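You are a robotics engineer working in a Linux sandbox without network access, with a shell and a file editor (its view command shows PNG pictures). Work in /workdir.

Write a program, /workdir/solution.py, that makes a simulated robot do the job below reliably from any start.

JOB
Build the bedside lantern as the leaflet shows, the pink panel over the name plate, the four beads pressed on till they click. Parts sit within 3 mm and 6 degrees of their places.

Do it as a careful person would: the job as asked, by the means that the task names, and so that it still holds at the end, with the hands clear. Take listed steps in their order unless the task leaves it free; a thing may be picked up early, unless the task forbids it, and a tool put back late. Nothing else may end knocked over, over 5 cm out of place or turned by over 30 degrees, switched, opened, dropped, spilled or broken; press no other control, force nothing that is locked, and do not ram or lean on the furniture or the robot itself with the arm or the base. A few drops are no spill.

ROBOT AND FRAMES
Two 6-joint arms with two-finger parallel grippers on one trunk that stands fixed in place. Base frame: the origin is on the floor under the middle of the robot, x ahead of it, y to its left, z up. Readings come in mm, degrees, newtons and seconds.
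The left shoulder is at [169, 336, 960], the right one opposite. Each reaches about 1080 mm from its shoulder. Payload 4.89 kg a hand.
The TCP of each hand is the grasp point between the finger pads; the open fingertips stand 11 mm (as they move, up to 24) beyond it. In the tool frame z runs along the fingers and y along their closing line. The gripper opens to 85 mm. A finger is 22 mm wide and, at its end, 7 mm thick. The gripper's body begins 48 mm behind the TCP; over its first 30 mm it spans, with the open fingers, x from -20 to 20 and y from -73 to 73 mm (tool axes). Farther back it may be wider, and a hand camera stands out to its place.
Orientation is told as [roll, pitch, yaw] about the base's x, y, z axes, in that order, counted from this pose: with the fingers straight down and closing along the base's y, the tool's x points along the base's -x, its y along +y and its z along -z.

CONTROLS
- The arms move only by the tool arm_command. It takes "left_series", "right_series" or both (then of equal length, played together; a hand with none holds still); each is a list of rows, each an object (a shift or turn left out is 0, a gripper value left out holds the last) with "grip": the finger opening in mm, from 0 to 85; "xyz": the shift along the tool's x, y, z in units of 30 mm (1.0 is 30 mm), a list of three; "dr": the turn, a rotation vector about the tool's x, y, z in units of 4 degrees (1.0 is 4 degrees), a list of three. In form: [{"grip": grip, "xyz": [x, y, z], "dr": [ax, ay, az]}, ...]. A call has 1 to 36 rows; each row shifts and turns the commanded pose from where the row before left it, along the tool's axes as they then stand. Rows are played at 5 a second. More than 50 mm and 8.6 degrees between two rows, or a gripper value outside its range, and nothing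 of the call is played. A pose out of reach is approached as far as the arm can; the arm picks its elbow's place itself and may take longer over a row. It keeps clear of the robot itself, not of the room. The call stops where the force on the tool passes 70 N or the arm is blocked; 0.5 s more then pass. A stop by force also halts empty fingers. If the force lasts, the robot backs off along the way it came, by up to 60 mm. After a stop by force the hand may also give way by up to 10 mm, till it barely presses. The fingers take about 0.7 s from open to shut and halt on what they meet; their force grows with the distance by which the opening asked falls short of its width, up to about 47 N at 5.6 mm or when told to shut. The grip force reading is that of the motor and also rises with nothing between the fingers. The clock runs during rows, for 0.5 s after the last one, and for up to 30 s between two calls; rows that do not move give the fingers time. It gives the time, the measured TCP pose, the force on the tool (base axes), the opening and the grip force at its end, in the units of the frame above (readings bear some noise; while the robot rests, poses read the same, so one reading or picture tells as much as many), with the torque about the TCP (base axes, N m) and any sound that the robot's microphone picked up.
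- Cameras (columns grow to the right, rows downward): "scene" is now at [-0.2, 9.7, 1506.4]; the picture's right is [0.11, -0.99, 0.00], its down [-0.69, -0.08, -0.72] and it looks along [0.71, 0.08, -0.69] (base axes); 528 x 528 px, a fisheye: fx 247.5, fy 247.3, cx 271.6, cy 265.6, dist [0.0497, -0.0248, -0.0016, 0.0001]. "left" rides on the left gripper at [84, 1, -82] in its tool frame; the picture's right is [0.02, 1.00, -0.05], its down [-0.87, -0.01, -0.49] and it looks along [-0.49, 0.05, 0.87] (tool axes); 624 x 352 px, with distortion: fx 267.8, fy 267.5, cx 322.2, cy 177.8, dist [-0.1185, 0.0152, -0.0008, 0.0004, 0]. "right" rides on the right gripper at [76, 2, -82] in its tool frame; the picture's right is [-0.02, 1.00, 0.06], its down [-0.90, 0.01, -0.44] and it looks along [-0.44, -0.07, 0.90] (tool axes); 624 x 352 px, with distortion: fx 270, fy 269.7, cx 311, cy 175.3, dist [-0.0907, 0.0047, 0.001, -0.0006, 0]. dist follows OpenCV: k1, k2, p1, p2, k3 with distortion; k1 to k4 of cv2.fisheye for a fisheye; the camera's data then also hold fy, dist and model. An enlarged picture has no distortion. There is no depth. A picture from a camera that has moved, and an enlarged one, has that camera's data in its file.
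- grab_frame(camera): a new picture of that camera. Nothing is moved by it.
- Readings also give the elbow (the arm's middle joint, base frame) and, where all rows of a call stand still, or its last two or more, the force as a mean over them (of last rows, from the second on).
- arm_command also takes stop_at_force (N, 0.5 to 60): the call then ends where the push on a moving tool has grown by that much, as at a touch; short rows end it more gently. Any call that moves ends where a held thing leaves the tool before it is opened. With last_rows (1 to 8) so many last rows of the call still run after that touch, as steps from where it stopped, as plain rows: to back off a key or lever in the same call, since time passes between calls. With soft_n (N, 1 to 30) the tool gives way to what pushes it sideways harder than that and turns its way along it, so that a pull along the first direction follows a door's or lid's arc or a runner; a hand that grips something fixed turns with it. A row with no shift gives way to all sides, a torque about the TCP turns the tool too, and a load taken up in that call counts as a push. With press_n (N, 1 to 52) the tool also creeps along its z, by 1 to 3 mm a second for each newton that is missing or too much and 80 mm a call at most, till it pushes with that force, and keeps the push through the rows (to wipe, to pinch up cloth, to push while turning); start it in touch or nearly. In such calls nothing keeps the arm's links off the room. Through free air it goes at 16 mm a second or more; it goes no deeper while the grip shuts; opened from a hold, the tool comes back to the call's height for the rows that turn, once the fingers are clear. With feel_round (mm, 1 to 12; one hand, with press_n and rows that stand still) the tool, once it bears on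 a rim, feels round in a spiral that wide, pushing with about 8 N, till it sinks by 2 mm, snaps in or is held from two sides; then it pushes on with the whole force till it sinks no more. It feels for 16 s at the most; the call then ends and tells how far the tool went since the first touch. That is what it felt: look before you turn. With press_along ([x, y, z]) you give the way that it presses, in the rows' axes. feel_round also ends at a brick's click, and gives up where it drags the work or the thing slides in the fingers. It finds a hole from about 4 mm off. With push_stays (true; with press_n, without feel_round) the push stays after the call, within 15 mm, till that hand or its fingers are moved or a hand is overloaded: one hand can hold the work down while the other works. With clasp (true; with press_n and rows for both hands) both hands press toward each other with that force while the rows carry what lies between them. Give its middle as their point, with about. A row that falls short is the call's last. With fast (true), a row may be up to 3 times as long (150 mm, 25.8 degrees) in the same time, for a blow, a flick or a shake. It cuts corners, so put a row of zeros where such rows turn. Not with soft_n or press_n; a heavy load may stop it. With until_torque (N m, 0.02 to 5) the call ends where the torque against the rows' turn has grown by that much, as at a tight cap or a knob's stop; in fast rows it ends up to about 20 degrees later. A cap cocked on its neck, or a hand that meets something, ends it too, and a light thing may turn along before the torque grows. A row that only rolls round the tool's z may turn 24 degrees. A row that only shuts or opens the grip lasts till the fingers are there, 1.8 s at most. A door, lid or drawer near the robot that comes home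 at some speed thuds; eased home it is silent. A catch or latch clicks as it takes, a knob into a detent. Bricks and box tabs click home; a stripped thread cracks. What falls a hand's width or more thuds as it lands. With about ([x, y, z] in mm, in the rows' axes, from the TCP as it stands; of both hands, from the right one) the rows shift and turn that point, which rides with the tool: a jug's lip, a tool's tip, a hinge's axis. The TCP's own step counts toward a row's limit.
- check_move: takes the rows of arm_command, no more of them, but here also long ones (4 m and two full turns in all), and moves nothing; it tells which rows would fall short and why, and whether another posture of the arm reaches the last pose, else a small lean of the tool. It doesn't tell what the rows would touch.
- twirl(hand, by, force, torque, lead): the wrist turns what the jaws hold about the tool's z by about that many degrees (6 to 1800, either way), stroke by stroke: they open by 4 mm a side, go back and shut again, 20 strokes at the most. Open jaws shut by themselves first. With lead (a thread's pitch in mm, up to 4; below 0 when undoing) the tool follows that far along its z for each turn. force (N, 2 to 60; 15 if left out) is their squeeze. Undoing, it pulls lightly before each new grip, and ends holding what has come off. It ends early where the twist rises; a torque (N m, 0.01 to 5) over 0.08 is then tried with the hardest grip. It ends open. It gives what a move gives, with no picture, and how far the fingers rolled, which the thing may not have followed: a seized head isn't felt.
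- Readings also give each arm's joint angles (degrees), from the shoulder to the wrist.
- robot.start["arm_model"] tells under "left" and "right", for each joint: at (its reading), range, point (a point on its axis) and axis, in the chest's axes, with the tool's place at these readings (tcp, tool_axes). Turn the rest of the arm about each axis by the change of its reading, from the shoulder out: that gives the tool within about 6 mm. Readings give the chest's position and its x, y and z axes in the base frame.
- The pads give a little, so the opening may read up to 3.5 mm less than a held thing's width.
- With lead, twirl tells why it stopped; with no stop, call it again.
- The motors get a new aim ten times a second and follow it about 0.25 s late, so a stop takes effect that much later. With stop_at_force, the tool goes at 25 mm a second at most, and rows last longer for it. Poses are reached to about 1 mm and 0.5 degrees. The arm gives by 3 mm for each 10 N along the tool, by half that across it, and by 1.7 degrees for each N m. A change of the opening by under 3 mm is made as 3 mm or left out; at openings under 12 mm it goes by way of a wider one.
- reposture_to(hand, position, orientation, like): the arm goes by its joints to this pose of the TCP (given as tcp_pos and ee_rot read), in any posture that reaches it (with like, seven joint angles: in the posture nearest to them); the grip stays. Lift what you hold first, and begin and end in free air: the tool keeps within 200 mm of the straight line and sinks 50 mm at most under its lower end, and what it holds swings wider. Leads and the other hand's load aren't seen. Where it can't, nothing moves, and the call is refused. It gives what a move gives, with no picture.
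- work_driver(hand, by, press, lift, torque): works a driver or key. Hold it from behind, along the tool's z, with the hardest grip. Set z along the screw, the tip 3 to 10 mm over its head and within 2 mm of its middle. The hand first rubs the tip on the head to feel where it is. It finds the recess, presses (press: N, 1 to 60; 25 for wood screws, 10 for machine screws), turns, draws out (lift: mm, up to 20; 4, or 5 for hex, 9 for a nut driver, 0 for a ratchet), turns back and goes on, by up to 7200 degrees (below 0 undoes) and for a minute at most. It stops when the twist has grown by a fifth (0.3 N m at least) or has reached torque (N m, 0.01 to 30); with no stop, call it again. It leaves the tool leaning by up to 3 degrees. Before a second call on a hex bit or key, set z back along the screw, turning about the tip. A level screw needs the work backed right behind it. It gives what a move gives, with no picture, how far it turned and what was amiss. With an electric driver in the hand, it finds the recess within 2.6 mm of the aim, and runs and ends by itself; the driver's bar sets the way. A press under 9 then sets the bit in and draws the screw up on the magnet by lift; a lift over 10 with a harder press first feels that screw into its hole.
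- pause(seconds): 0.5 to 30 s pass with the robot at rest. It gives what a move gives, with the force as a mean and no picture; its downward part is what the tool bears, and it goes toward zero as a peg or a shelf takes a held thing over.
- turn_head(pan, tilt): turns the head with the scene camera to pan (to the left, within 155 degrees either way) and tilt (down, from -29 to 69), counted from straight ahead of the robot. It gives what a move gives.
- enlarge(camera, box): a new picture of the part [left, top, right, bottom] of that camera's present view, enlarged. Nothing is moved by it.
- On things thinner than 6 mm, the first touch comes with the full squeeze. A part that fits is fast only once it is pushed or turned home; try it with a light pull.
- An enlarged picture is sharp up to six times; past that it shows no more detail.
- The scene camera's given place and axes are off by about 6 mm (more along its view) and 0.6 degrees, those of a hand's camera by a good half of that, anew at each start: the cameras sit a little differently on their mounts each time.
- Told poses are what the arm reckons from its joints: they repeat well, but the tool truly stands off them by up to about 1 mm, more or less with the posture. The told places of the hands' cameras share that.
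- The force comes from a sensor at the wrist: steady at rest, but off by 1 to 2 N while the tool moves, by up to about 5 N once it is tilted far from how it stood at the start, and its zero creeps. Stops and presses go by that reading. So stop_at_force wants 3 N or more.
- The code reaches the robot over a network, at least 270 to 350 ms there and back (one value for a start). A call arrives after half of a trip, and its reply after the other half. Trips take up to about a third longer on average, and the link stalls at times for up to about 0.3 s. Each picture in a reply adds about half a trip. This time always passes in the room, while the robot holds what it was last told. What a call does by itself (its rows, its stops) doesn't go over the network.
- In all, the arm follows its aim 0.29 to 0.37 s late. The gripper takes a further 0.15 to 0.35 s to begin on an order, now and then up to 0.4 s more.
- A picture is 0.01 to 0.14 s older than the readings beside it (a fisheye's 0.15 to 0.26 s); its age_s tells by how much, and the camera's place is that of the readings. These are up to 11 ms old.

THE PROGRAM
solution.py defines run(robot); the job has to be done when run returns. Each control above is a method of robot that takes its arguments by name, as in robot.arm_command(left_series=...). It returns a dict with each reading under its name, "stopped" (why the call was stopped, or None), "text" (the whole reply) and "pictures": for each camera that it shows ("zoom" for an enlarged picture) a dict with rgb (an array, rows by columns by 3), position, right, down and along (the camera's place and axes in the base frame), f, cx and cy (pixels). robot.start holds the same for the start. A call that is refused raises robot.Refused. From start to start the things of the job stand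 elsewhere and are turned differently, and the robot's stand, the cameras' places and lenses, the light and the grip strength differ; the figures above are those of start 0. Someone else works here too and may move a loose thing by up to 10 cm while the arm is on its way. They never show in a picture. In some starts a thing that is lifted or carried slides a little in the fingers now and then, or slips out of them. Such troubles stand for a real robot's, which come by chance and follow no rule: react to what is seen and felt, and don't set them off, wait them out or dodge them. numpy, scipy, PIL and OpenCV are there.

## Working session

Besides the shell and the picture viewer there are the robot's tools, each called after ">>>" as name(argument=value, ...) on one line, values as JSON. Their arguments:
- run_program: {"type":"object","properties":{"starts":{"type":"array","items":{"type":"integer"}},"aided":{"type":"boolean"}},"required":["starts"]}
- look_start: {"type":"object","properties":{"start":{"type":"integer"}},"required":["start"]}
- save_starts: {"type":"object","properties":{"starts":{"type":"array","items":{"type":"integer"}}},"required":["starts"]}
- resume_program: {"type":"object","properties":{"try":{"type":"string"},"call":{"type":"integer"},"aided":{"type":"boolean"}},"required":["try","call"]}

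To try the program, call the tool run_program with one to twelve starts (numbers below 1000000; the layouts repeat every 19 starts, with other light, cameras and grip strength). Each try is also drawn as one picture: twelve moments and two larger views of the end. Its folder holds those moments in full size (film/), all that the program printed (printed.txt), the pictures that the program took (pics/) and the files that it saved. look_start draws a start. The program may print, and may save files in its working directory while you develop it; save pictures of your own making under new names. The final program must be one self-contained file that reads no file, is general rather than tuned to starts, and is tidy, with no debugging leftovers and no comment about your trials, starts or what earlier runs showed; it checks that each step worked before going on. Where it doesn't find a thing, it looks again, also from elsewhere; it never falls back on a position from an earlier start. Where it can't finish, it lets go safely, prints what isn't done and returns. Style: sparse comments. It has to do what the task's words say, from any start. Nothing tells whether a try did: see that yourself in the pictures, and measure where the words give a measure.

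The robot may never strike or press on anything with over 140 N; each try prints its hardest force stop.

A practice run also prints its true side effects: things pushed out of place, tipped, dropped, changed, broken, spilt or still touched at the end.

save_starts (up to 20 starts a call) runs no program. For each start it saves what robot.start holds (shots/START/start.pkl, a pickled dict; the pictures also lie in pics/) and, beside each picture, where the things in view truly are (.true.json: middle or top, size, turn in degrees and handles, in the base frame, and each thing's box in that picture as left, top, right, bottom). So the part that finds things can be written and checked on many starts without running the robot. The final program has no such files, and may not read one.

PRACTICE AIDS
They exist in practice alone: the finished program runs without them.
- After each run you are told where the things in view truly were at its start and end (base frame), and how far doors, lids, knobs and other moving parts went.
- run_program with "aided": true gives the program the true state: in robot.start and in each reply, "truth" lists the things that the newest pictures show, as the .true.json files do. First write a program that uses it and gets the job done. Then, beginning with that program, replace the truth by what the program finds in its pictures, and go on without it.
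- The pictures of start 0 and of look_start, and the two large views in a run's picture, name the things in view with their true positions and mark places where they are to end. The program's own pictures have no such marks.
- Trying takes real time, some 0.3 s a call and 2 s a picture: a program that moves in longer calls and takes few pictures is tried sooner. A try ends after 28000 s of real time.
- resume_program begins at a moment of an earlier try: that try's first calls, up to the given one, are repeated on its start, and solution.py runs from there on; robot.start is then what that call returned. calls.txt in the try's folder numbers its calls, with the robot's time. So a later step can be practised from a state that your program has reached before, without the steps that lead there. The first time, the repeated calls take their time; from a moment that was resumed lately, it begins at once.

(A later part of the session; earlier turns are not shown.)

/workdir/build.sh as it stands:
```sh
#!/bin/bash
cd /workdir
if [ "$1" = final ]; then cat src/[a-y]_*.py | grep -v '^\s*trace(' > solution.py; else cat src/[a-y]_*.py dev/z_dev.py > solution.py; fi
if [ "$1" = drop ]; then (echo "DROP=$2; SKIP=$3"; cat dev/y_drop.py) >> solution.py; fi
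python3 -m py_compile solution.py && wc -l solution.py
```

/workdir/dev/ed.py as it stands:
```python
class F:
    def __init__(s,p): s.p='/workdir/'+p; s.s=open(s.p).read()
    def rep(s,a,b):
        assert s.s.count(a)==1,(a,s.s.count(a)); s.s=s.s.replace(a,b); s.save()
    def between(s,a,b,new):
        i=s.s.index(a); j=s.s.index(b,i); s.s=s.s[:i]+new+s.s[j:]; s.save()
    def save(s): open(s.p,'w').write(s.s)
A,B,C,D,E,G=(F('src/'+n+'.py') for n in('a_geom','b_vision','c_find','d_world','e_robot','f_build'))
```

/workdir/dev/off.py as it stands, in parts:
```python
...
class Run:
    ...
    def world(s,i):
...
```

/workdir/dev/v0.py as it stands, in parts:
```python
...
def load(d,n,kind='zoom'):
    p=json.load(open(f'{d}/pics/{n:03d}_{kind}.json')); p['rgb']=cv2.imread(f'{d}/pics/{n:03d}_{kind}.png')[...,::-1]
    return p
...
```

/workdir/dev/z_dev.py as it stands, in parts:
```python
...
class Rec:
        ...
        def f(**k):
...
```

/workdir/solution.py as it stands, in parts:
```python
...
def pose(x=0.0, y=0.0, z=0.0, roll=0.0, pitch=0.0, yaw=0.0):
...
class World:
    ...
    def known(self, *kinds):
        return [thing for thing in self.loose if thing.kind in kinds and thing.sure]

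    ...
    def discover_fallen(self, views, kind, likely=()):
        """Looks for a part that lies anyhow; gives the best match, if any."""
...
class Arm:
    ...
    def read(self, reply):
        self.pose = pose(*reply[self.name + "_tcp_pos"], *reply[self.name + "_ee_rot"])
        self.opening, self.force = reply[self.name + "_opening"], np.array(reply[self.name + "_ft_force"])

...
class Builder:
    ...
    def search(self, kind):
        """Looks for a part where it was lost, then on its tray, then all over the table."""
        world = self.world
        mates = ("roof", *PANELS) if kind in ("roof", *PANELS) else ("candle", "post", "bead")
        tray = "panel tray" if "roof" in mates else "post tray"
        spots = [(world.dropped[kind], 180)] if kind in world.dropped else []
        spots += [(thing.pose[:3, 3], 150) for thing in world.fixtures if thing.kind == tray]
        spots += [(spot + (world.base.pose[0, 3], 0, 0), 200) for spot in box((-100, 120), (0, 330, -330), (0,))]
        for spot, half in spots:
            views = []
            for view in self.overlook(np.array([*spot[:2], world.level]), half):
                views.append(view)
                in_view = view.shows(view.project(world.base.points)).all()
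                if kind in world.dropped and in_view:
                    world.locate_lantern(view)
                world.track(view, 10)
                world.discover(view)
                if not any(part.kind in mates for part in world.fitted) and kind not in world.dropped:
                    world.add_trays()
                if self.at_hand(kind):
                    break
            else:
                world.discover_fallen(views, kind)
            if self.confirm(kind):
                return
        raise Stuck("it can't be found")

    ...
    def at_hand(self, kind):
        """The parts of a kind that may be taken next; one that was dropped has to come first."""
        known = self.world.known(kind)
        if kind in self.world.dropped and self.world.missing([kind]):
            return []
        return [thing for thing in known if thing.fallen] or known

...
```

>>> resume_program(try="013_start96", call=172, aided=true)

```text
start 96: the program ran to its end; ended at 587 s after 74 calls; force stops 0; side effects: none; picture: runs/027_start96/film.png
truly, at the start (base frame, mm): lantern base middle [646.0, 92.0, 751.0], turned 146.0 degrees; battery candle middle [588.0, 239.0, 772.0], turned 36.0 degrees; corner post middle [697.0, 419.0, 819.0], turned 95.0 degrees; corner post middle [701.0, 366.0, 819.0], turned -88.0 degrees; corner post middle [706.0, 312.0, 819.0], turned 95.0 degrees; corner post middle [711.0, 259.0, 819.0], turned -174.0 degrees; yellow lantern panel middle [705.0, -127.0, 796.0], turned -66.0 degrees; pink lantern panel middle [733.0, -235.0, 798.0], turned -69.0 degrees; green lantern panel middle [780.0, -218.0, 798.0], turned -69.0 degrees; blue lantern panel middle [742.0, -115.0, 798.0], turned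 -69.0 degrees; lantern roof middle [610.0, -232.0, 754.0], turned 105.0 degrees; roof bead middle [539.0, 391.0, 747.0], turned -31.0 degrees; roof bead middle [652.0, 320.0, 747.0], turned -118.0 degrees; roof bead middle [518.0, 253.0, 747.0], turned -147.0 degrees; roof bead middle [489.0, 402.0, 747.0], turned -168.0 degrees; lantern panel tray middle [661.0, -204.0, 746.0], turned -69.0 degrees
truly, at the end (base frame, mm): lantern base middle [646.0, 92.0, 751.0], turned 146.0 degrees; battery candle middle [647.0, 92.0, 797.0], turned 107.0 degrees; corner post middle [577.0, 79.0, 822.0], turned -124.0 degrees; corner post middle [659.0, 23.0, 822.0], turned 146.0 degrees; corner post middle [714.0, 105.0, 822.0], turned 146.0 degrees; corner post middle [633.0, 161.0, 822.0], turned -124.0 degrees; yellow lantern panel middle [705.0, -127.0, 796.0], turned -66.0 degrees; pink lantern panel middle [733.0, -235.0, 798.0], turned -70.0 degrees; green lantern panel middle [618.0, 51.0, 821.0], turned 145.0 degrees; blue lantern panel middle [741.0, -115.0, 798.0], turned -70.0 degrees; lantern roof middle [610.0, -232.0, 754.0], turned 105.0 degrees; roof bead middle [539.0, 391.0, 747.0], turned -31.0 degrees; roof bead middle [652.0, 320.0, 747.0], turned -118.0 degrees; roof bead middle [518.0, 253.0, 747.0], turned -147.0 degrees; roof bead middle [490.0, 402.0, 747.0], turned -168.0 degrees









































































































































































































































































































































































































































































































































































































































































































































































































































































































































































































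














































































































































































































































































































































































































































































































































































































































































































































































































































































































































































































































































































































































































































































































































































































































































































































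14 TIP UP left cost 79 31; 74 END [] cpu 22
```

```bash
cd /workdir && W=130 ./lg.sh 027_start96 14 50 'found\|lantern'; python3 dev/calls.py 027_start96 15-36 | cut -c1-150 | grep -v pause; sed -n '/def get_ready/,/# Searching/p' src/f_build.py
```

```text
14 fallen green [0.94 0.94 0.94 0.94 0.94] (array([568.59, -14.57, 734.81]), array([-0.56, -0.83, 0.01])) | err [-0.41 0.43 -0.19]
14 TIP UP left cost 79 31
25 push 2 0.2 [-0.9 -0.7 0.3]
27 push 4 0.4 [-1.1 -0.8 0.4]
29 push 6 0.6 [-1.2 -0.5 0.5]
31 push 8 0.6 [-1. -0.2 0.6]
33 push 10 0.6 [-1. -0.3 0.1]
35 push 12 0.4 [-0.9 -0.4 0.2]
37 push 14 3.5 [-3.2 1.7 0.5]
39 push 16 6.0 [-5.1 3.4 0.8]
39 met True [7.86 -5.18 -1.23] [-5.1 3.4 0.8]
48 face [-1.28 0.01 4.88 -0.07] 0.78 | err [0.12 0.52 1.44] tilt 23
48 fetch green right cost 0 [585.35 25.4 995.22] yaw 90 lean 33/0
15 439.0 l 21 [364.7, 107.1, -217.9]  -> [397.7, 559.2, 1110.7] [-0.2, -0.1, 30.1] F [-0.6, -0.6, 0.0] op 85.2 
16 440.5 l 3 [-2.2, -0.1, 1.0]  -> [399.7, 560.2, 1109.5] [-0.2, -0.1, 30.0] F [-1.0, -0.4, 0.0] op 85.2 
17 446.7 r 19 [286.3, 364.9, 398.9]  -> [613.9, -56.8, 791.5] [-25.4, 18.1, -132.4] F [1.4, 0.7, 0.0] op 0.0 
18 448.2 r 3 [1.9, 0.7, -2.0]  -> [615.6, -56.6, 793.8] [-25.4, 18.1, -132.9] F [0.9, 0.6, 0.5] op 0.0 
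19 453.0 r 23 [-13.4, 17.5, 36.9] {'stop_at_force': 4} -> [616.3, -56.6, 759.5] [-25.4, 18.1, -133.0] F [1.5, 0.5, 1.4] op 0.0 stopped in row 20 
20 460.3 l 21 [-107.4, -494.1, 343.6]  -> [509.8, 7.3, 791.0] [-7.9, 0.1, -34.1] F [-0.9, -0.7, 0.8] op 36.0 
21 464.8 l 20 [-0.1, 5.1, 36.6] {'stop_at_force': 4} -> [509.6, 7.9, 759.4] [-7.9, 0.1, -34.1] F [-0.7, -0.7, 1.0] op 36.0 stopped in row 18 
22 466.9 r 6 [0, 0, 0] {'press_n': 10, 'press_along': [-0.31067642963073183, 0.40770959214755215, 0.8586344068011587], 'push_stays': True} -> [616.2, 
24 469.9 l 3 [-2.2, 0.3, -0.0]  -> [511.2, 6.9, 759.5] [-7.9, 0.1, -34.1] F [-0.9, -0.8, 0.3] op 36.0 
26 472.7 l 3 [-2.2, 0.3, -0.0]  -> [513.2, 5.9, 759.4] [-7.9, 0.1, -34.1] F [-1.2, -0.8, 0.5] op 36.0 
28 475.4 l 3 [-1.4, -0.3, 0.0]  -> [514.4, 5.0, 759.1] [-7.9, 0.1, -34.1] F [-0.9, -0.7, 0.5] op 36.0 
30 478.2 l 3 [-2.8, -0.5, 0.1]  -> [516.5, 3.1, 759.3] [-7.9, 0.1, -34.1] F [-0.9, -0.2, 0.5] op 36.0 
32 481.0 l 3 [-1.4, -0.3, 0.0]  -> [517.2, 1.9, 759.4] [-7.9, 0.1, -34.1] F [-0.8, -0.5, 0.2] op 36.0 
34 483.8 l 3 [-2.2, 0.3, -0.0]  -> [519.5, 1.1, 759.3] [-7.9, 0.1, -34.1] F [-1.3, -0.2, 0.1] op 36.0 
36 486.6 l 3 [-2.2, 0.3, -0.0]  -> [521.1, 0.9, 759.2] [-7.9, 0.3, -34.0] F [-3.2, 1.7, 0.6] op 36.5 
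    def get_ready(self):
        """Finds everything, brings the base within reach and measures it with both hands."""
        base, seen = self.find_base()
        if self.measured:
            base = Thing("base", self.world.size, base.pose)
        self.world = world = World(base)
        self.survey()
        for arm in sorted(self.arms, key=lambda arm: norm(base.pose[:3, 3] - arm.root)):
            if arm not in self.measured and self.measure_base(arm):
                self.measured.append(arm)
            if seen:
                self.park()
                self.adjust([seen], (5, 5, 8, 0.6, 0.6, 0.3), (0, 0, 0, 0, 0), 35)
                self.survey()
                seen = None
                if self.bring_near() and arm not in self.measured and self.measure_base(arm):
                    self.measured.append(arm)
        self.steps = steps_of(world.size, self.panels)

    # Searching
```

```bash
cd /workdir && grep ' found ' runs/026_start124/printed.txt | grep -v 'post\|bead\|candle' | sed 's/  */ /g' | head -20 | cut -c1-130; python3 - <<'E'
import pickle,glob
for d in sorted(glob.glob('/workdir/runs/01[1-3]*')+glob.glob('/workdir/runs/02[06]*')):
    L=pickle.load(open(d+'/log.pkl','rb'))
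    W=[l['world'] for l in L if 'world' in l]
    a=[w for w in W if w['held'] and w['held']['kind']=='candle']; b=[w for w in W if w['held'] and w['held']['kind'] in('blue','green','pink','yellow')]
    m=[n for n,ws in(('post tray',a),('panel tray',a),('panel tray',b)) if ws and n not in [f['kind'] for f in ws[0]['fixtures']]]
    if m: print(d[14:],m)
E
```

```text
9 7s found blue [489.42 314.79 746.34] visible 0.64 support 1.00 quality 0.88
9 7s found green [541.92 323.96 746.3 ] visible 0.56 support 1.00 quality 0.88
9 7s found yellow [469.58 424.81 746.38] visible 0.65 support 0.94 quality 0.84
9 7s found pink [523.4 434.06 746.3 ] visible 0.49 support 0.81 quality 0.79
34 68s found blue [492.31 308.08 736.83] visible 0.64 support 1.00 quality 0.88
34 68s found green [543.93 317.03 736.81] visible 0.56 support 1.00 quality 0.88
34 68s found yellow [471.21 417.51 736.89] visible 0.64 support 0.90 quality 0.82
34 68s found pink [525.92 426.1 736.8 ] visible 0.49 support 0.86 quality 0.72
181 432s found roof [640.83 370.14 734.88] visible 0.59 support 0.98 quality 0.97
191 455s found blue [683.23 177.78 737. ] visible 0.32 support 1.00 quality 0.81
538 1527s found roof [662.79 381.57 734.88] visible 0.84 support 1.00 quality 1.00
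011_start57 ['panel tray']
011_start75 ['panel tray']
020_start0 ['panel tray']
020_start13 ['panel tray']
026_start124 ['panel tray', 'panel tray']
026_start127 ['panel tray']
```

```bash
cd /workdir && python3 - <<'E'
exec(open('dev/ed.py').read())
G.rep('''        spots += [(thing.pose[:3, 3], 150) for thing in world.fixtures if thing.kind == tray]
''','''        spots += ([(thing.pose[:3, 3], 150) for thing in world.known(tray)]
                  or [(thing.middle, 220) for thing in world.known(kind)[:1]])
''')
G.rep('''                if self.at_hand(kind):
                    break
            else:
                world.discover_fallen(views, kind)''','''                if self.at_hand(kind) and world.known(tray):
                    break
            if not self.at_hand(kind):
                world.discover_fallen(views, kind)''')
D.rep("return [thing for thing in self.loose if thing.kind in kinds and thing.sure]","return [thing for thing in self.loose + self.fixtures if thing.kind in kinds and thing.sure]")
E
sed -n '/^class Thing/,/def rim/p' src/c_find.py; ./build.sh final; grep -n 'trace\|traceback' solution.py; awk 'length>120' solution.py | cut -c1-60
```

```text
class Thing:
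    """A part or a fixture. Its slot is its place on the base, once it has been put there."""

    def __init__(self, kind, size, T, slot=None):
        self.kind, self.size, self.pose, self.slot = kind, size, T, slot
        self.model = model_of(kind, size)
        self.sure = True
        self.doubtful = self.fallen = self.seated = self.fast = False

    @property
    def body(self):
        return self.model, self.pose

    @property
    def points(self):
        return corners(*self.body)

    @property
    def cloud(self):
        return apply(self.pose, np.vstack([solid.cloud for solid in self.model if solid.normal is None]))

    @property
    def middle(self):
        return apply(self.pose, (0, 0, KINDS[self.kind].height * self.size / 2))

    @property
    def racked(self):
        return self.kind in ("post", *PANELS) and self.slot is None and not self.fallen

    def around(self, margin):
        return (self.points[:, None] + slab(margin, 0, 0)).reshape(-1, 3)

    def blockers(self, others):
        """What may hide it: the other things, and a rack round its foot."""
        bodies = [other.body for other in others if other is not self]
        if self.racked:
            bodies.append((model_of("rack", self.size), self.pose))
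        return bodies

    def refit(self, views, others, reach=5.0, depth=0.0, tumble=3.0):
        """Fits the pose of a loose thing; gives how much of it is in view and how well that agrees."""
        wobble = tumble if self.fallen else KINDS[self.kind].wobble
        turns = (wobble, wobble if self.fallen or self.kind not in PANELS else 0.2,
                 0 if self.kind in ("bead", "candle") else 6)
        start, blockers = self.pose, self.blockers(others)
        middle = pose(z=KINDS[self.kind].height * self.size / 2)

        def place(x):
            return pose(*x[:3]) @ start @ middle @ pose(0, 0, 0, *x[3:]) @ inv(middle)

        x, outlines = fit([(view, self.model, place, blockers) for view in views],
                          (reach, reach, depth, *turns), reach)
        self.pose = place(x)
        return judge(outlines, self.pose)

    def rim(self, quarter):
2071 solution.py
                thing.pose = (pose(*thing.middle[:2], self.l
            if abs(apply(goal, point) - apply(self.pose, poi
```

```bash
cd /workdir && ls runs/027_start96 runs/026_start125; cat summ2.py; echo; cat summ.py | head -30
```

```text
runs/026_start125:
calls.txt
film
film.png
log.pkl
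pics
printed.txt
solution.py

runs/027_start96:
calls.txt
film
film.png
log.pkl
pics
printed.txt
solution.py
import json,pickle,sys,glob,numpy as np
for s in sys.argv[1:]:
    th={}
    for f in glob.glob(f'shots/{s}/pics/*.true.json'):
        for t in json.load(open(f))['things']:
            th[(t['name'],tuple(t['centre']))]=t
    st=pickle.load(open(f'shots/{s}/start.pkl','rb'))
    T=list(th.values())
    def g(n): return [t for t in T if t['name'].endswith(n)]
    def m(n):
        a=g(n); return (len(a),np.mean([t['centre'][:2] for t in a],0).astype(int).tolist()) if a else None
    b=g('base')[0]
    print(s,'base',b['centre'][:2],b['size'][0],b['yaw'],'z',b['foot_top_z'][0],'post',m('post'),'pan',m('panel'),'roof',m('roof'),'cand',m('candle'),'bead',m('bead'),[t['tilt'] for t in g('bead')+g('panel')+g('post')], set(t['name'] for t in T if not any(k in t['name'] for k in('lantern','post','bead','candle'))) or '')

import json,pickle,sys,glob
for s in sys.argv[1:]:
    th={}
    for f in glob.glob(f'shots/{s}/pics/*.true.json'):
        for t in json.load(open(f))['things']:
            th[(t['name'],tuple(t['centre']))]=t
    st=pickle.load(open(f'shots/{s}/start.pkl','rb'))
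    print('==',s,st['left_tcp_pos'],st['left_ee_rot'],st['right_tcp_pos'],st['right_ee_rot'],st['head pan, tilt'],st['chest position'])
    for k in sorted(th):
        t=th[k]; print('  ',t['name'][:18].ljust(18),[int(v) for v in t['centre']],[int(v) for v in t['size']],int(t['yaw']),t['tilt'],[int(v) for v in t['foot_top_z']],{a:b for a,b in t.items() if a not in('name','centre','size','yaw','tilt','foot_top_z','box')} or '')
```

>>> run_program(starts=[200,201])

```text
start 200: the program ran to its end; ended at 773 s after 342 calls; force stops 0; side effects: none; picture: runs/028_start200/film.png
truly, at the start (base frame, mm): lantern base middle [657.0, 119.0, 748.0], turned 0.0 degrees; battery candle middle [812.0, -204.0, 769.0], turned -101.0 degrees; corner post middle [641.0, -300.0, 817.0], turned -76.0 degrees; corner post middle [628.0, -247.0, 817.0], turned -76.0 degrees; corner post middle [615.0, -194.0, 817.0], turned -76.0 degrees; corner post middle [601.0, -141.0, 817.0], turned 102.0 degrees; yellow lantern panel middle [474.0, 416.0, 796.0], turned 100.0 degrees; pink lantern panel middle [524.0, 425.0, 796.0], turned 100.0 degrees; blue lantern panel middle [494.0, 307.0, 796.0], turned 100.0 degrees; green lantern panel middle [544.0, 315.0, 796.0], turned 100.0 degrees; lantern roof middle [640.0, 371.0, 751.0], turned -72.0 degrees; roof bead middle [695.0, -239.0, 744.0], turned 114.0 degrees; roof bead middle [758.0, -125.0, 744.0], turned 154.0 degrees; roof bead middle [735.0, -215.0, 744.0], turned -112.0 degrees; roof bead middle [762.0, -251.0, 744.0], turned -80.0 degrees; lantern post tray middle [708.0, -199.0, 743.0], turned 104.0 degrees
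truly, at the end (base frame, mm): lantern base middle [657.0, 120.0, 748.0], turned -1.0 degrees; corner post middle [607.0, 171.0, 820.0], turned 89.0 degrees; corner post middle [606.0, 70.0, 820.0], turned -90.0 degrees; yellow lantern panel middle [708.0, 120.0, 819.0], turned -91.0 degrees; pink lantern panel middle [657.0, 69.0, 819.0], turned 0.0 degrees; blue lantern panel middle [658.0, 169.0, 819.0], turned 179.0 degrees; green lantern panel middle [606.0, 120.0, 819.0], turned 89.0 degrees; lantern roof middle [656.0, 119.0, 897.0], turned -91.0 degrees; roof bead middle [708.0, 170.0, 897.0], turned 9.0 degrees; roof bead middle [707.0, 69.0, 897.0], turned 139.0 degrees; lantern panel tray middle [591.0, 380.0, 743.0], turned 100.0 degrees
The lantern is built.

start 201: the program ran to its end; ended at 792 s after 358 calls; force stops 0; side effects: none; picture: runs/028_start201/film.png
truly, at the start (base frame, mm): lantern base middle [768.0, -180.0, 766.0], turned -114.0 degrees; battery candle middle [692.0, -462.0, 784.0], turned 163.0 degrees; corner post middle [529.0, -502.0, 827.0], turned -88.0 degrees; corner post middle [527.0, -453.0, 827.0], turned -88.0 degrees; corner post middle [526.0, -405.0, 827.0], turned -88.0 degrees; corner post middle [524.0, -357.0, 827.0], turned -88.0 degrees; yellow lantern panel middle [623.0, 80.0, 808.0], turned 81.0 degrees; pink lantern panel middle [638.0, 178.0, 808.0], turned 81.0 degrees; blue lantern panel middle [683.0, 171.0, 808.0], turned 81.0 degrees; green lantern panel middle [667.0, 74.0, 808.0], turned 81.0 degrees; lantern roof middle [758.0, 121.0, 768.0], turned 170.0 degrees; roof bead middle [643.0, -503.0, 762.0], turned -45.0 degrees; roof bead middle [633.0, -456.0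, 762.0], turned -7.0 degrees; roof bead middle [680.0, -515.0, 762.0], turned -97.0 degrees; roof bead middle [581.0, -451.0, 762.0], turned 34.0 degrees; lantern post tray middle [605.0, -427.0, 762.0], turned 92.0 degrees
truly, at the end (base frame, mm): lantern base middle [669.0, -96.0, 766.0], turned -132.0 degrees; battery candle middle [670.0, -96.0, 807.0], turned 167.0 degrees; corner post middle [606.0, -99.0, 829.0], turned 48.0 degrees; corner post middle [666.0, -33.0, 829.0], turned 47.0 degrees; corner post middle [673.0, -159.0, 829.0], turned -42.0 degrees; corner post middle [732.0, -92.0, 829.0], turned -41.0 degrees; yellow lantern panel middle [640.0, -129.0, 828.0], turned 137.0 degrees; pink lantern panel middle [636.0, -65.0, 828.0], turned -132.0 degrees; blue lantern panel middle [703.0, -126.0, 828.0], turned -132.0 degrees; green lantern panel middle [699.0, -63.0, 828.0], turned 138.0 degrees; lantern roof middle [669.0, -96.0, 898.0], turned 138.0 degrees; roof bead middle [666.0, -33.0, 897.0], turned 69.0 degrees; roof bead middle [733.0, -92.0, 897.0], turned 41.0 degrees; roof bead middle [606.0, -99.0, 897.0], turned -180.0 degrees; roof bead middle [673.0, -159.0, 897.0], turned 97.0 degrees; pink pyjama shorts middle [613.0, -699.0, 783.0], its own corners (two of the hem, then the upper outer ends) [[596.0, -742.0, 751.0], [725.0, -754.0, 751.0], [741.0, -651.0, 755.0], [599.0, -602.0, 752.0]], the middle of its top edge [691.0, -691.0, 751.0], 18% lying open
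The lantern is built.
```

View /workdir/runs/028_start201/film.png

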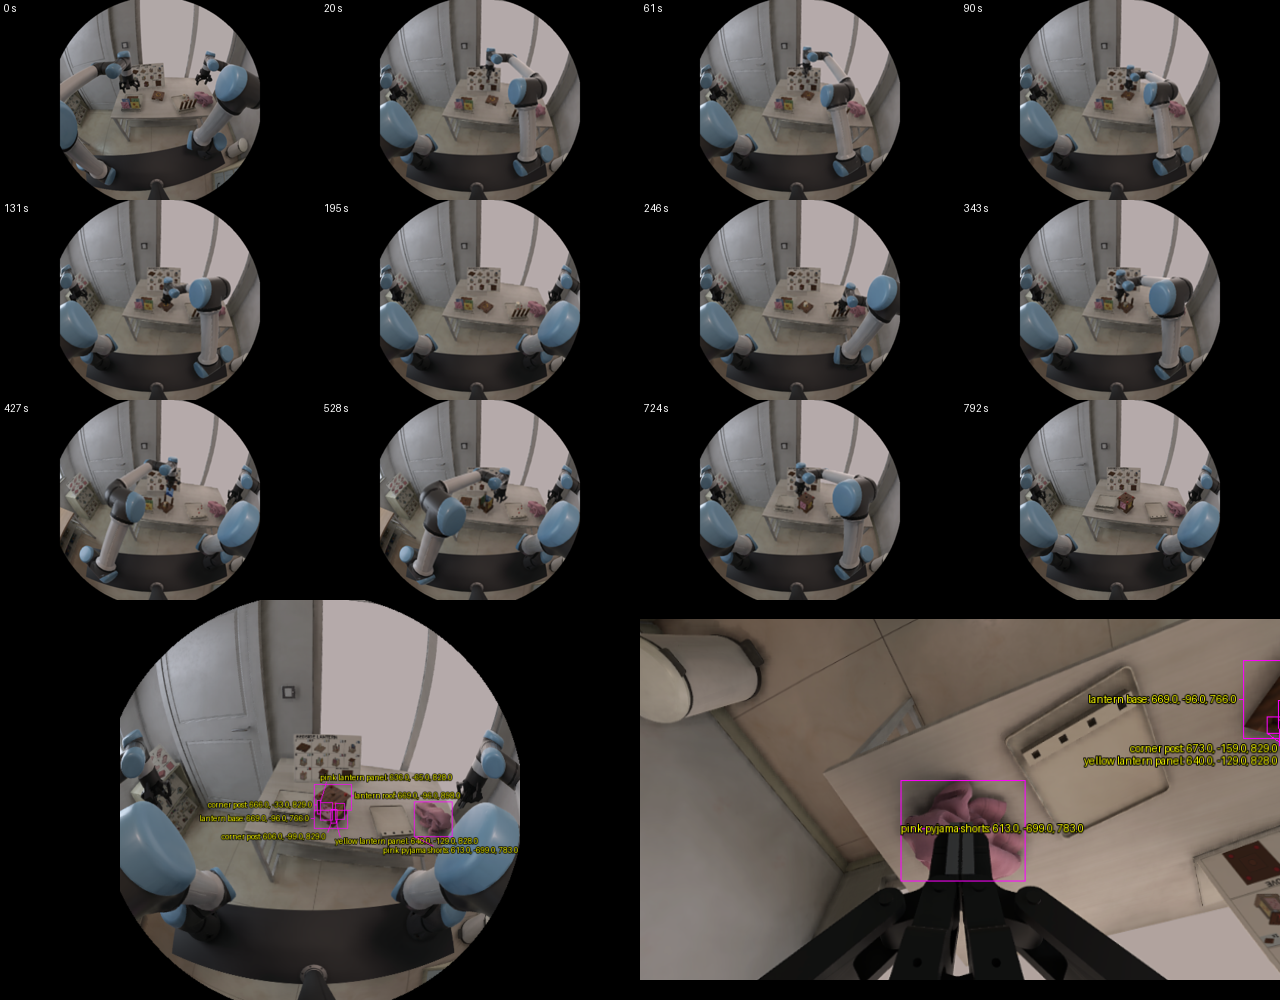

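```bash
cd /workdir && cp -r src src_028 && ./build.sh drop PANELS "('bead',)"
```

```text
2185 solution.py
```

>>> run_program(starts=[115,123,124,127,131,132,135,136], aided=true)

```text
start 115: the program ran to its end; ended at 1417 s after 530 calls; force stops 0; side effects: none; picture: runs/029_start115/film.png
truly, at the start (base frame, mm): lantern base middle [646.0, 92.0, 751.0], turned 146.0 degrees; battery candle middle [588.0, 239.0, 772.0], turned 36.0 degrees; corner post middle [697.0, 419.0, 819.0], turned 95.0 degrees; corner post middle [701.0, 366.0, 819.0], turned -88.0 degrees; corner post middle [706.0, 312.0, 819.0], turned 95.0 degrees; corner post middle [711.0, 259.0, 819.0], turned -174.0 degrees; yellow lantern panel middle [705.0, -127.0, 796.0], turned -66.0 degrees; pink lantern panel middle [733.0, -235.0, 798.0], turned -69.0 degrees; green lantern panel middle [780.0, -218.0, 798.0], turned -69.0 degrees; blue lantern panel middle [741.0, -115.0, 798.0], turned -69.0 degrees; lantern roof middle [610.0, -232.0, 754.0], turned 105.0 degrees; roof bead middle [539.0, 391.0, 747.0], turned -31.0 degrees; roof bead middle [652.0, 320.0, 747.0], turned -118.0 degrees; roof bead middle [518.0, 253.0, 747.0], turned -147.0 degrees; roof bead middle [489.0, 402.0, 747.0], turned -168.0 degrees; lantern post tray middle [616.0, 331.0, 747.0], turned -85.0 degrees
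truly, at the end (base frame, mm): lantern base middle [654.0, 99.0, 751.0], turned 149.0 degrees; battery candle middle [653.0, 99.0, 797.0], turned 109.0 degrees; corner post middle [586.0, 83.0, 822.0], turned -121.0 degrees; corner post middle [670.0, 31.0, 822.0], turned 149.0 degrees; corner post middle [722.0, 116.0, 822.0], turned 148.0 degrees; corner post middle [637.0, 167.0, 822.0], turned -122.0 degrees; yellow lantern panel middle [611.0, 124.0, 821.0], turned 59.0 degrees; pink lantern panel middle [679.0, 142.0, 821.0], turned -31.0 degrees; green lantern panel middle [628.0, 57.0, 821.0], turned -31.0 degrees; blue lantern panel middle [610.0, 298.0, 739.0], turned 0.0 degrees; lantern roof middle [653.0, 100.0, 897.0], turned 149.0 degrees; roof bead middle [539.0, 391.0, 747.0], turned -31.0 degrees; roof bead middle [677.0, 322.0, 747.0], turned -115.0 degrees; roof bead middle [518.0, 253.0, 747.0], turned -147.0 degrees; roof bead middle [489.0, 402.0, 747.0], turned -168.0 degrees




































































































































































































































































































































































































































































































































































































































































































































































































































































































































































































































































































































































































































































































































































































































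






























































































































































































































































































































































































































































































































163 SLIPPED green [ 680.3  -71.9 1029.9]; 183 SETBACK green the fingers met something; 196 SETBACK green the fingers met something; 209 SETBACK green the fingers met something; 242 SETBACK blue it isn't where it was seen; 250 SLIPPED blue [ 726.7  -16.9 1031.2]; 290 SETBACK blue it can't be turned the right way up; 290 SET DOWN blue [559.94 373.24 779.63] [ 0.   -0.92  0.39]; 302 TIP UP right cost 81 24; 308 SETBACK blue the fingers met something; 316 TIP UP left cost 108 47; 366 SETBACK blue it can't be turned the right way up; 366 SET DOWN blue [559.81 373.29 779.66] [ 0.   -0.92  0.39]; 373 cpu 179

start 123: the program ran to its end; ended at 987 s after 398 calls; force stops 0; side effects: none; picture: runs/029_start123/film.png
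truly, at the start (base frame, mm): lantern base middle [611.0, 19.0, 766.0], turned 33.0 degrees; battery candle middle [556.0, 276.0, 785.0], turned 121.0 degrees; corner post middle [714.0, 337.0, 827.0], turned 94.0 degrees; corner post middle [717.0, 288.0, 827.0], turned 94.0 degrees; corner post middle [720.0, 240.0, 827.0], turned 94.0 degrees; corner post middle [724.0, 191.0, 827.0], turned 94.0 degrees; yellow lantern panel middle [630.0, -185.0, 809.0], turned -84.0 degrees; pink lantern panel middle [684.0, -279.0, 809.0], turned -84.0 degrees; green lantern panel middle [639.0, -284.0, 809.0], turned -84.0 degrees; blue lantern panel middle [674.0, -180.0, 809.0], turned -84.0 degrees; lantern roof middle [541.0, -243.0, 769.0], turned -89.0 degrees; roof bead middle [678.0, 289.0, 762.0], turned 12.0 degrees; roof bead middle [632.0, 324.0, 762.0], turned 167.0 degrees; roof bead middle [557.0, 336.0, 762.0], turned -162.0 degrees; roof bead middle [657.0, 176.0, 762.0], turned 113.0 degrees; lantern panel tray middle [583.0, -239.0, 761.0], turned -84.0 degrees
truly, at the end (base frame, mm): lantern base middle [611.0, 19.0, 766.0], turned 33.0 degrees; battery candle middle [611.0, 19.0, 807.0], turned 64.0 degrees; corner post middle [624.0, 82.0, 830.0], turned 32.0 degrees; corner post middle [548.0, 33.0, 830.0], turned 32.0 degrees; corner post middle [597.0, -43.0, 830.0], turned 122.0 degrees; corner post middle [673.0, 6.0, 830.0], turned 33.0 degrees; yellow lantern panel middle [649.0, 44.0, 829.0], turned -57.0 degrees; pink lantern panel middle [636.0, -19.0, 829.0], turned -147.0 degrees; green lantern panel middle [586.0, 58.0, 829.0], turned -147.0 degrees; blue lantern panel middle [573.0, -6.0, 829.0], turned 123.0 degrees; lantern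 roof middle [611.0, 19.0, 899.0], turned -57.0 degrees; roof bead middle [678.0, 289.0, 762.0], turned 12.0 degrees; roof bead middle [631.0, 324.0, 762.0], turned 167.0 degrees; roof bead middle [556.0, 336.0, 762.0], turned -162.0 degrees; roof bead middle [657.0, 176.0, 762.0], turned 113.0 degrees; pink pyjama shorts middle [649.0, -560.0, 783.0], its own corners (two of the hem, then the upper outer ends) [[638.0, -605.0, 751.0], [768.0, -597.0, 751.0], [768.0, -493.0, 755.0], [620.0, -466.0, 752.0]], the middle of its top edge [725.0, -540.0, 751.0], 18% lying open





























































































































































































































































































































































































































































































































































































































































































































































































































































































































































































































































































































































































































































































































































































































































































































































































































































































































































































































































































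















































































































































































































































































































































































































































































163 SLIPPED green [ 579.1   67.4 1004.4]; 207 SLIPPED blue [ 659.8 -162.6 1018.7]; 252 SLIPPED yellow [ 627.6 -159.4 1039.2]; 265 TIP UP right cost 139 47; 329 SLIPPED pink [ 640.8  -28.4 1004.1]; 398 END [] cpu 89

start 124: the program ran to its end; ended at 1479 s after 559 calls; force stops 0; side effects: none; picture: runs/029_start124/film.png
truly, at the start (base frame, mm): lantern base middle [657.0, 119.0, 748.0], turned 0.0 degrees; battery candle middle [812.0, -204.0, 769.0], turned -101.0 degrees; corner post middle [641.0, -300.0, 817.0], turned -76.0 degrees; corner post middle [628.0, -247.0, 817.0], turned -76.0 degrees; corner post middle [615.0, -194.0, 817.0], turned -76.0 degrees; corner post middle [601.0, -141.0, 817.0], turned 102.0 degrees; yellow lantern panel middle [474.0, 416.0, 796.0], turned 100.0 degrees; pink lantern panel middle [524.0, 425.0, 796.0], turned 100.0 degrees; blue lantern panel middle [494.0, 307.0, 796.0], turned 100.0 degrees; green lantern panel middle [544.0, 315.0, 796.0], turned 100.0 degrees; lantern roof middle [640.0, 371.0, 751.0], turned -72.0 degrees; roof bead middle [695.0, -239.0, 744.0], turned 114.0 degrees; roof bead middle [758.0, -125.0, 744.0], turned 154.0 degrees; roof bead middle [735.0, -215.0, 744.0], turned -112.0 degrees; roof bead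 middle [762.0, -251.0, 744.0], turned -80.0 degrees; lantern panel tray middle [591.0, 380.0, 743.0], turned 100.0 degrees
truly, at the end (base frame, mm): lantern base middle [658.0, 114.0, 748.0], turned -4.0 degrees; battery candle middle [657.0, 115.0, 794.0], turned -150.0 degrees; corner post middle [610.0, 168.0, 820.0], turned 86.0 degrees; corner post middle [604.0, 67.0, 820.0], turned -94.0 degrees; corner post middle [711.0, 161.0, 820.0], turned 176.0 degrees; yellow lantern panel middle [707.0, 111.0, 819.0], turned -94.0 degrees; pink lantern panel middle [655.0, 64.0, 819.0], turned -4.0 degrees; blue lantern panel middle [495.0, 307.0, 796.0], turned 100.0 degrees; green lantern panel middle [606.0, 117.0, 819.0], turned -94.0 degrees; lantern roof middle [657.0, 114.0, 897.0], turned -94.0 degrees; roof bead middle [695.0, -239.0, 744.0], turned 114.0 degrees; roof bead middle [758.0, -125.0, 744.0], turned 154.0 degrees; roof bead middle [735.0, -215.0, 744.0], turned -112.0 degrees; roof bead middle [763.0, -251.0, 744.0], turned -80.0 degrees; lantern panel tray middle [591.0, 380.0, 743.0], turned 100.0 degrees





























































































































































































































































































































































































































































































































































































































































































































































































































































































































































































































































































































































































































































































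





































































































































































































































































































































































































































































































































































































































































67 SETBACK candle the grip missed; 179 SLIPPED blue [ 660.2  182.7 1010.7]; 192 DRAG [39.03 -8.75  0.  ] left cost 14 15; 203 DRAG [39.14  8.24  0.  ] left cost 2 0; 220 SETBACK blue the fingers met something; 236 SETBACK blue the fingers met something; 243 TIP UP left cost 96 34; 269 SETBACK blue the grip missed; 288 SETBACK blue the grip missed; 312 RETRY blue 13.4; 324 RETRY blue 13.3; 337 RETRY blue 13.2; 338 SET DOWN blue [490.7  306.01 737.43] [0.04 0.01 1.  ]; 342 SETBACK blue it doesn't go into its place; 342 GAVE UP blue: it doesn't go into its place; 350 SLIPPED green [ 594.1  118.   cpu 291

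start 127: the program ran to its end; ended at 1039 s after 409 calls; force stops 0; side effects: none; picture: runs/029_start127/film.png
truly, at the start (base frame, mm): lantern base middle [701.0, -56.0, 765.0], turned 86.0 degrees; battery candle middle [729.0, -322.0, 786.0], turned -69.0 degrees; corner post middle [520.0, -378.0, 835.0], turned -104.0 degrees; corner post middle [533.0, -324.0, 835.0], turned -104.0 degrees; corner post middle [547.0, -271.0, 835.0], turned -104.0 degrees; corner post middle [561.0, -217.0, 835.0], turned -104.0 degrees; yellow lantern panel middle [676.0, 155.0, 813.0], turned 85.0 degrees; pink lantern panel middle [687.0, 268.0, 813.0], turned 85.0 degrees; green lantern panel middle [636.0, 272.0, 813.0], turned 85.0 degrees; blue lantern panel middle [625.0, 160.0, 813.0], turned 85.0 degrees; lantern roof middle [798.0, 201.0, 768.0], turned 176.0 degrees; roof bead middle [621.0, -333.0, 761.0], turned 132.0 degrees; roof bead middle [725.0, -421.0, 761.0], turned 97.0 degrees; roof bead middle [589.0, -317.0, 761.0], turned -120.0 degrees; roof bead middle [636.0, -407.0, 761.0], turned 76.0 degrees; lantern post tray middle [628.0, -320.0, 760.0], turned 76.0 degrees
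truly, at the end (base frame, mm): lantern base middle [708.0, -82.0, 765.0], turned 82.0 degrees; corner post middle [665.0, -24.0, 838.0], turned -98.0 degrees; corner post middle [650.0, -126.0, 838.0], turned 81.0 degrees; corner post middle [751.0, -140.0, 838.0], turned 170.0 degrees; yellow lantern panel middle [715.0, -31.0, 837.0], turned 172.0 degrees; pink lantern panel middle [759.0, -90.0, 837.0], turned -98.0 degrees; green lantern panel middle [658.0, -76.0, 837.0], turned -98.0 degrees; blue lantern panel middle [701.0, -133.0, 837.0], turned -8.0 degrees; lantern roof middle [707.0, -83.0, 916.0], turned -98.0 degrees; roof bead middle [620.0, -333.0, 761.0], turned 132.0 degrees; roof bead middle [725.0, -422.0, 761.0], turned 97.0 degrees; roof bead middle [589.0, -317.0, 761.0], turned -120.0 degrees; roof bead middle [636.0, -407.0, 761.0], turned 76.0 degrees; pink pyjama shorts middle [598.0, -615.0, 780.0], its own corners (two of the hem, then the upper outer ends) [[579.0, -658.0, 748.0], [708.0, -674.0, 748.0], [727.0, -571.0, 752.0], [586.0, -518.0, 749.0]], the middle of its top edge [676.0, -610.0, 748.0], 18% lying open














































































































































































































































































































































































































































































































































































































































































































































































































































































































































































































































































































































































































































































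

























































































































































































































































































































































































































































































































































































































































































































































































































































































































































































































































































160 SLIPPED green [ 635.9  -51.7 1028.2]; 207 SLIPPED blue [ 652.2   66.1 1045.5]; 279 SLIPPED yellow [ 705.4    6.3 1027.8]; 325 SLIPPED pink [ 738.5   44.6 1044.8]; 347 SETBACK pink the grip missed; 409 END [] cpu 102

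start 131: the program ran to its end; ended at 1372 s after 448 calls; force stops 0; side effects: none; picture: runs/029_start131/film.png
truly, at the start (base frame, mm): lantern base middle [626.0, -74.0, 766.0], turned -102.0 degrees; battery candle middle [481.0, -317.0, 787.0], turned 119.0 degrees; corner post middle [608.0, -324.0, 835.0], turned 166.0 degrees; corner post middle [598.0, -377.0, 835.0], turned 79.0 degrees; corner post middle [587.0, -430.0, 835.0], turned 79.0 degrees; corner post middle [577.0, -483.0, 835.0], turned 79.0 degrees; yellow lantern panel middle [713.0, 215.0, 814.0], turned -110.0 degrees; pink lantern panel middle [676.0, 111.0, 814.0], turned -110.0 degrees; blue lantern panel middle [760.0, 198.0, 814.0], turned -110.0 degrees; green lantern panel middle [723.0, 94.0, 814.0], turned -110.0 degrees; lantern roof middle [585.0, 200.0, 770.0], turned -19.0 degrees; roof bead middle [475.0, -474.0, 763.0], turned -155.0 degrees; roof bead middle [434.0, -386.0, 763.0], turned 163.0 degrees; roof bead middle [541.0, -431.0, 763.0], turned 171.0 degrees; roof bead middle [559.0, -326.0, 763.0], turned 86.0 degrees; lantern post tray middle [506.0, -387.0, 762.0], turned -101.0 degrees
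truly, at the end (base frame, mm): lantern base middle [626.0, -74.0, 766.0], turned -102.0 degrees; battery candle middle [626.0, -74.0, 812.0], turned 93.0 degrees; corner post middle [567.0, -112.0, 838.0], turned 76.0 degrees; corner post middle [588.0, -15.0, 838.0], turned 78.0 degrees; corner post middle [686.0, -35.0, 838.0], turned 168.0 degrees; corner post middle [665.0, -133.0, 838.0], turned 168.0 degrees; yellow lantern panel middle [617.0, -123.0, 837.0], turned -12.0 degrees; pink lantern panel middle [675.0, 111.0, 814.0], turned -110.0 degrees; blue lantern panel middle [675.0, -85.0, 837.0], turned 79.0 degrees; green lantern panel middle [689.0, 109.0, 810.0], turned -110.0 degrees; lantern roof middle [627.0, -75.0, 914.0], turned -12.0 degrees; roof bead middle [475.0, -474.0, 763.0], turned -155.0 degrees; roof bead middle [434.0, -386.0, 763.0], turned 163.0 degrees; roof bead middle [541.0, -431.0, 763.0], turned 171.0 degrees; roof bead middle [559.0, -326.0, 763.0], turned 86.0 degrees; pink pyjama shorts middle [523.0, -656.0, 782.0], its own corners (two of the hem, then the upper outer ends) [[504.0, -699.0, 750.0], [633.0, -713.0, 750.0], [651.0, -610.0, 754.0], [510.0, -559.0, 751.0]], the middle of its top edge [600.0, -649.0, 750.0], 18% lying open








































































































































































































































































































































































































































































































































































































































































































































































































































































































































































































































































































































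


























































































































































































































































































































































































































































































































































































































































































































































































































107 CAUGHT post 24.2; 169 SLIPPED blue [ 688.1  -85.7 1026.9]; 214 SLIPPED green [ 690.9   56.4 1047.7]; 225 DRAG [16.69 11.02  0.  ] left cost 27 15; 236 DRAG [16.78 10.88  0.  ] left cost 27 30; 247 DRAG [24.86 16.79  0.  ] left cost 27 15; 258 DRAG [ 33.15 -11.22   0.  ] left cost 26 0; 269 DRAG [ 31.51 -15.24   0.  ] left cost 26 0; 280 DRAG [  8.59 -23.48   0.  ] left cost 27 15; 291 DRAG [  8.29 -23.59   0.  ] left cost 27 15; 295 GAVE UP green: practice drop; 305 SLIPPED yellow [ 640.6  -39.7 1045. ]; 337 RETRY yellow 22.6; 351 RETRY yellow 22.7; 365 RETRY yellow 22.7; 366 SET DOWN yell cpu 300

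start 132: the program ran to its end; ended at 1549 s after 572 calls; force stops 0; side effects: none; picture: runs/029_start132/film.png
truly, at the start (base frame, mm): lantern base middle [656.0, 136.0, 766.0], turned -36.0 degrees; battery candle middle [658.0, -161.0, 787.0], turned 154.0 degrees; corner post middle [612.0, -216.0, 834.0], turned -80.0 degrees; corner post middle [603.0, -162.0, 834.0], turned -80.0 degrees; corner post middle [594.0, -109.0, 834.0], turned -80.0 degrees; corner post middle [584.0, -55.0, 834.0], turned -80.0 degrees; yellow lantern panel middle [495.0, 324.0, 813.0], turned 106.0 degrees; pink lantern panel middle [447.0, 310.0, 813.0], turned 106.0 degrees; blue lantern panel middle [417.0, 417.0, 813.0], turned 106.0 degrees; green lantern panel middle [465.0, 431.0, 813.0], turned 106.0 degrees; lantern roof middle [580.0, 405.0, 769.0], turned -79.0 degrees; roof bead middle [773.0, -161.0, 762.0], turned -155.0 degrees; roof bead middle [757.0, -37.0, 762.0], turned -25.0 degrees; roof bead middle [689.0, -210.0, 762.0], turned 40.0 degrees; roof bead middle [715.0, -82.0, 762.0], turned 127.0 degrees; lantern panel tray middle [537.0, 393.0, 760.0], turned 106.0 degrees
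truly, at the end (base frame, mm): lantern base middle [656.0, 136.0, 766.0], turned -36.0 degrees; corner post middle [645.0, 206.0, 838.0], turned 144.0 degrees; corner post middle [585.0, 124.0, 838.0], turned -37.0 degrees; corner post middle [667.0, 65.0, 838.0], turned -126.0 degrees; corner post middle [726.0, 147.0, 838.0], turned -35.0 degrees; yellow lantern panel middle [697.0, 105.0, 837.0], turned 54.0 degrees; pink lantern panel middle [625.0, 94.0, 837.0], turned 144.0 degrees; blue lantern panel middle [685.0, 176.0, 837.0], turned 144.0 degrees; green lantern panel middle [614.0, 165.0, 837.0], turned 54.0 degrees; lantern roof middle [656.0, 136.0, 915.0], turned -126.0 degrees; roof bead middle [773.0, -161.0, 762.0], turned -155.0 degrees; roof bead middle [757.0, -37.0, 762.0], turned -25.0 degrees; roof bead middle [689.0, -210.0, 762.0], turned 40.0 degrees; roof bead middle [715.0, -82.0, 762.0], turned 127.0 degrees; lantern panel tray middle [537.0, 393.0, 760.0], turned 106.0 degrees





























































































































































































































































































































































































































































































































































































































































































































































































































































































































































































































































































































































































































































































































































































































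





































































































































































































































































































































































































































































































































166 SLIPPED blue [ 694.6  189.2 1028.1]; 179 DRAG [18.52 -7.55  0.  ] left cost 1 0; 190 TIP UP left cost 85 31; 236 NO REACH; 236 SETBACK blue it doesn't go into its place; 236 SET DOWN blue [520.14 213.59 773.4 ] [-0.   -0.57  0.82]; 273 NO REACH; 273 SETBACK blue it doesn't go into its place; 273 SET DOWN blue [519.76 221.65 779.5 ] [ 0.   -0.7   0.71]; 310 NO REACH; 310 SETBACK blue it doesn't go into its place; 310 SET DOWN blue [520.09 222.01 779.77] [-0.   -0.71  0.7 ]; 322 TIP UP left cost 87 20; 397 SLIPPED green [ 603.7  172.2 1026.6]; 438 SLIPPED yellow [ 537.5  280.7 1046.4]; 501 S cpu 197

start 135: the program ran to its end; ended at 1607 s after 585 calls; force stops 0; side effects: none; picture: runs/029_start135/film.png
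truly, at the start (base frame, mm): lantern base middle [695.0, 192.0, 752.0], turned -35.0 degrees; battery candle middle [539.0, 548.0, 772.0], turned -144.0 degrees; corner post middle [662.0, 603.0, 817.0], turned 111.0 degrees; corner post middle [680.0, 555.0, 817.0], turned -71.0 degrees; corner post middle [699.0, 507.0, 817.0], turned 111.0 degrees; corner post middle [717.0, 458.0, 817.0], turned 110.0 degrees; yellow lantern panel middle [729.0, -2.0, 797.0], turned -80.0 degrees; pink lantern panel middle [775.0, 6.0, 797.0], turned -80.0 degrees; blue lantern panel middle [794.0, -97.0, 797.0], turned -80.0 degrees; green lantern panel middle [748.0, -105.0, 797.0], turned -80.0 degrees; lantern roof middle [639.0, -66.0, 755.0], turned 104.0 degrees; roof bead middle [644.0, 443.0, 749.0], turned 177.0 degrees; roof bead middle [615.0, 589.0, 749.0], turned 143.0 degrees; roof bead middle [557.0, 371.0, 749.0], turned 27.0 degrees; roof bead middle [551.0, 454.0, 749.0], turned 69.0 degrees; lantern panel tray middle [684.0, -64.0, 747.0], turned -80.0 degrees
truly, at the end (base frame, mm): lantern base middle [618.0, 162.0, 752.0], turned -20.0 degrees; battery candle middle [618.0, 162.0, 796.0], turned 122.0 degrees; corner post middle [678.0, 190.0, 820.0], turned -19.0 degrees; corner post middle [589.0, 222.0, 820.0], turned -110.0 degrees; corner post middle [557.0, 133.0, 820.0], turned 70.0 degrees; corner post middle [646.0, 101.0, 820.0], turned 70.0 degrees; yellow lantern panel middle [662.0, 145.0, 819.0], turned 71.0 degrees; pink lantern panel middle [704.0, 286.0, 737.0], turned -137.0 degrees; blue lantern panel middle [634.0, 206.0, 819.0], turned -20.0 degrees; green lantern panel middle [573.0, 177.0, 819.0], turned 71.0 degrees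; lantern roof middle [618.0, 162.0, 893.0], turned 70.0 degrees; roof bead middle [644.0, 443.0, 749.0], turned 177.0 degrees; roof bead middle [615.0, 589.0, 749.0], turned 143.0 degrees; roof bead middle [557.0, 371.0, 749.0], turned 27.0 degrees; roof bead middle [551.0, 454.0, 749.0], turned 69.0 degrees; lantern post tray middle [611.0, 500.0, 748.0], turned -69.0 degrees



































































































































































































































































































































































































































































































































































































































































































































































































































































































































































































































































































































































































































































































































































































































































































































































































































































































































































































































































































































































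169 SLIPPED blue [ 774.5  -62.3 1029.7]; 220 SETBACK green it isn't where it was seen; 229 SLIPPED green [ 662.     9.  1029.1]; 250 SETBACK green the fingers met something; 264 SETBACK green the fingers met something; 317 SLIPPED yellow [ 683.1   76.7 1028.6]; 379 SLIPPED pink [ 622.6   86.3 1027.7]; 412 HANDOVER FAILED; 424 HANDOVER FAILED; 435 HANDOVER FAILED; 446 HANDOVER FAILED; 457 HANDOVER FAILED; 457 SETBACK pink it can't be turned the right way up; 457 SET DOWN pink [699.93 339.07 766.77] [ 0.   -0.7   0.71]; 470 DRAG [-68.98 -11.88   0.  ] left cost 2 15; 481 DRAG [-69.73   6.13   0. cpu 307

start 136: the program ran to its end; ended at 1254 s after 490 calls; force stops 0; side effects: none; picture: runs/029_start136/film.png
truly, at the start (base frame, mm): lantern base middle [564.0, 142.0, 758.0], turned 120.0 degrees; battery candle middle [410.0, 440.0, 779.0], turned -14.0 degrees; corner post middle [613.0, 483.0, 827.0], turned 86.0 degrees; corner post middle [609.0, 428.0, 827.0], turned 86.0 degrees; corner post middle [606.0, 373.0, 827.0], turned 86.0 degrees; corner post middle [602.0, 318.0, 827.0], turned 86.0 degrees; yellow lantern panel middle [666.0, -29.0, 806.0], turned -78.0 degrees; pink lantern panel middle [690.0, -139.0, 806.0], turned -78.0 degrees; green lantern panel middle [740.0, -128.0, 806.0], turned -78.0 degrees; blue lantern panel middle [716.0, -18.0, 806.0], turned -78.0 degrees; lantern roof middle [571.0, -113.0, 761.0], turned -92.0 degrees; roof bead middle [518.0, 447.0, 754.0], turned 5.0 degrees; roof bead middle [467.0, 364.0, 754.0], turned 2.0 degrees; roof bead middle [423.0, 328.0, 754.0], turned 60.0 degrees; roof bead middle [567.0, 315.0, 754.0], turned 150.0 degrees; lantern panel tray middle [620.0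, -96.0, 752.0], turned -78.0 degrees
truly, at the end (base frame, mm): lantern base middle [567.0, 142.0, 758.0], turned 121.0 degrees; battery candle middle [566.0, 142.0, 804.0], turned -28.0 degrees; corner post middle [549.0, 72.0, 830.0], turned 31.0 degrees; corner post middle [497.0, 160.0, 830.0], turned -150.0 degrees; corner post middle [637.0, 124.0, 830.0], turned -60.0 degrees; corner post middle [585.0, 212.0, 830.0], turned 121.0 degrees; yellow lantern panel middle [541.0, 187.0, 829.0], turned 31.0 degrees; pink lantern panel middle [612.0, 168.0, 829.0], turned -60.0 degrees; green lantern panel middle [524.0, 116.0, 829.0], turned -60.0 degrees; blue lantern panel middle [593.0, 98.0, 829.0], turned -149.0 degrees; lantern roof middle [567.0, 142.0, 909.0], turned -60.0 degrees; roof bead middle [518.0, 447.0, 754.0], turned 5.0 degrees; roof bead middle [467.0, 364.0, 754.0], turned 2.0 degrees; roof bead middle [423.0, 328.0, 754.0], turned 60.0 degrees; roof bead middle [567.0, 315.0, 754.0], turned 150.0 degrees; lantern post tray middle [517.0, 406.0, 753.0], turned -94.0 degrees




























































































































































































































































































































































































































































































































































































































































































































































































































































































































































































































































































































































































































































































































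


















































































































































































































































































































































































































































































































































































































































































































































































































158 SLIPPED green [ 508.   107.9 1040.1]; 218 SLIPPED blue [ 607.9   73.2 1039.7]; 252 RETRY blue 27.0; 280 SLIPPED yellow [ 627.8   47.  1058.5]; 334 SETBACK pink it isn't where it was seen; 343 SLIPPED pink [ 622.2  174.6 1023.2]; 358 TIP UP left cost 82 44; 418 SETBACK pink it can't be turned the right way up; 418 SET DOWN pink [440.16 254.35 766.57] [-0.   -0.57  0.82]; 463 SLIPPED roof [ 574.2 -123.9  941.1]; 490 END [] cpu 128
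```

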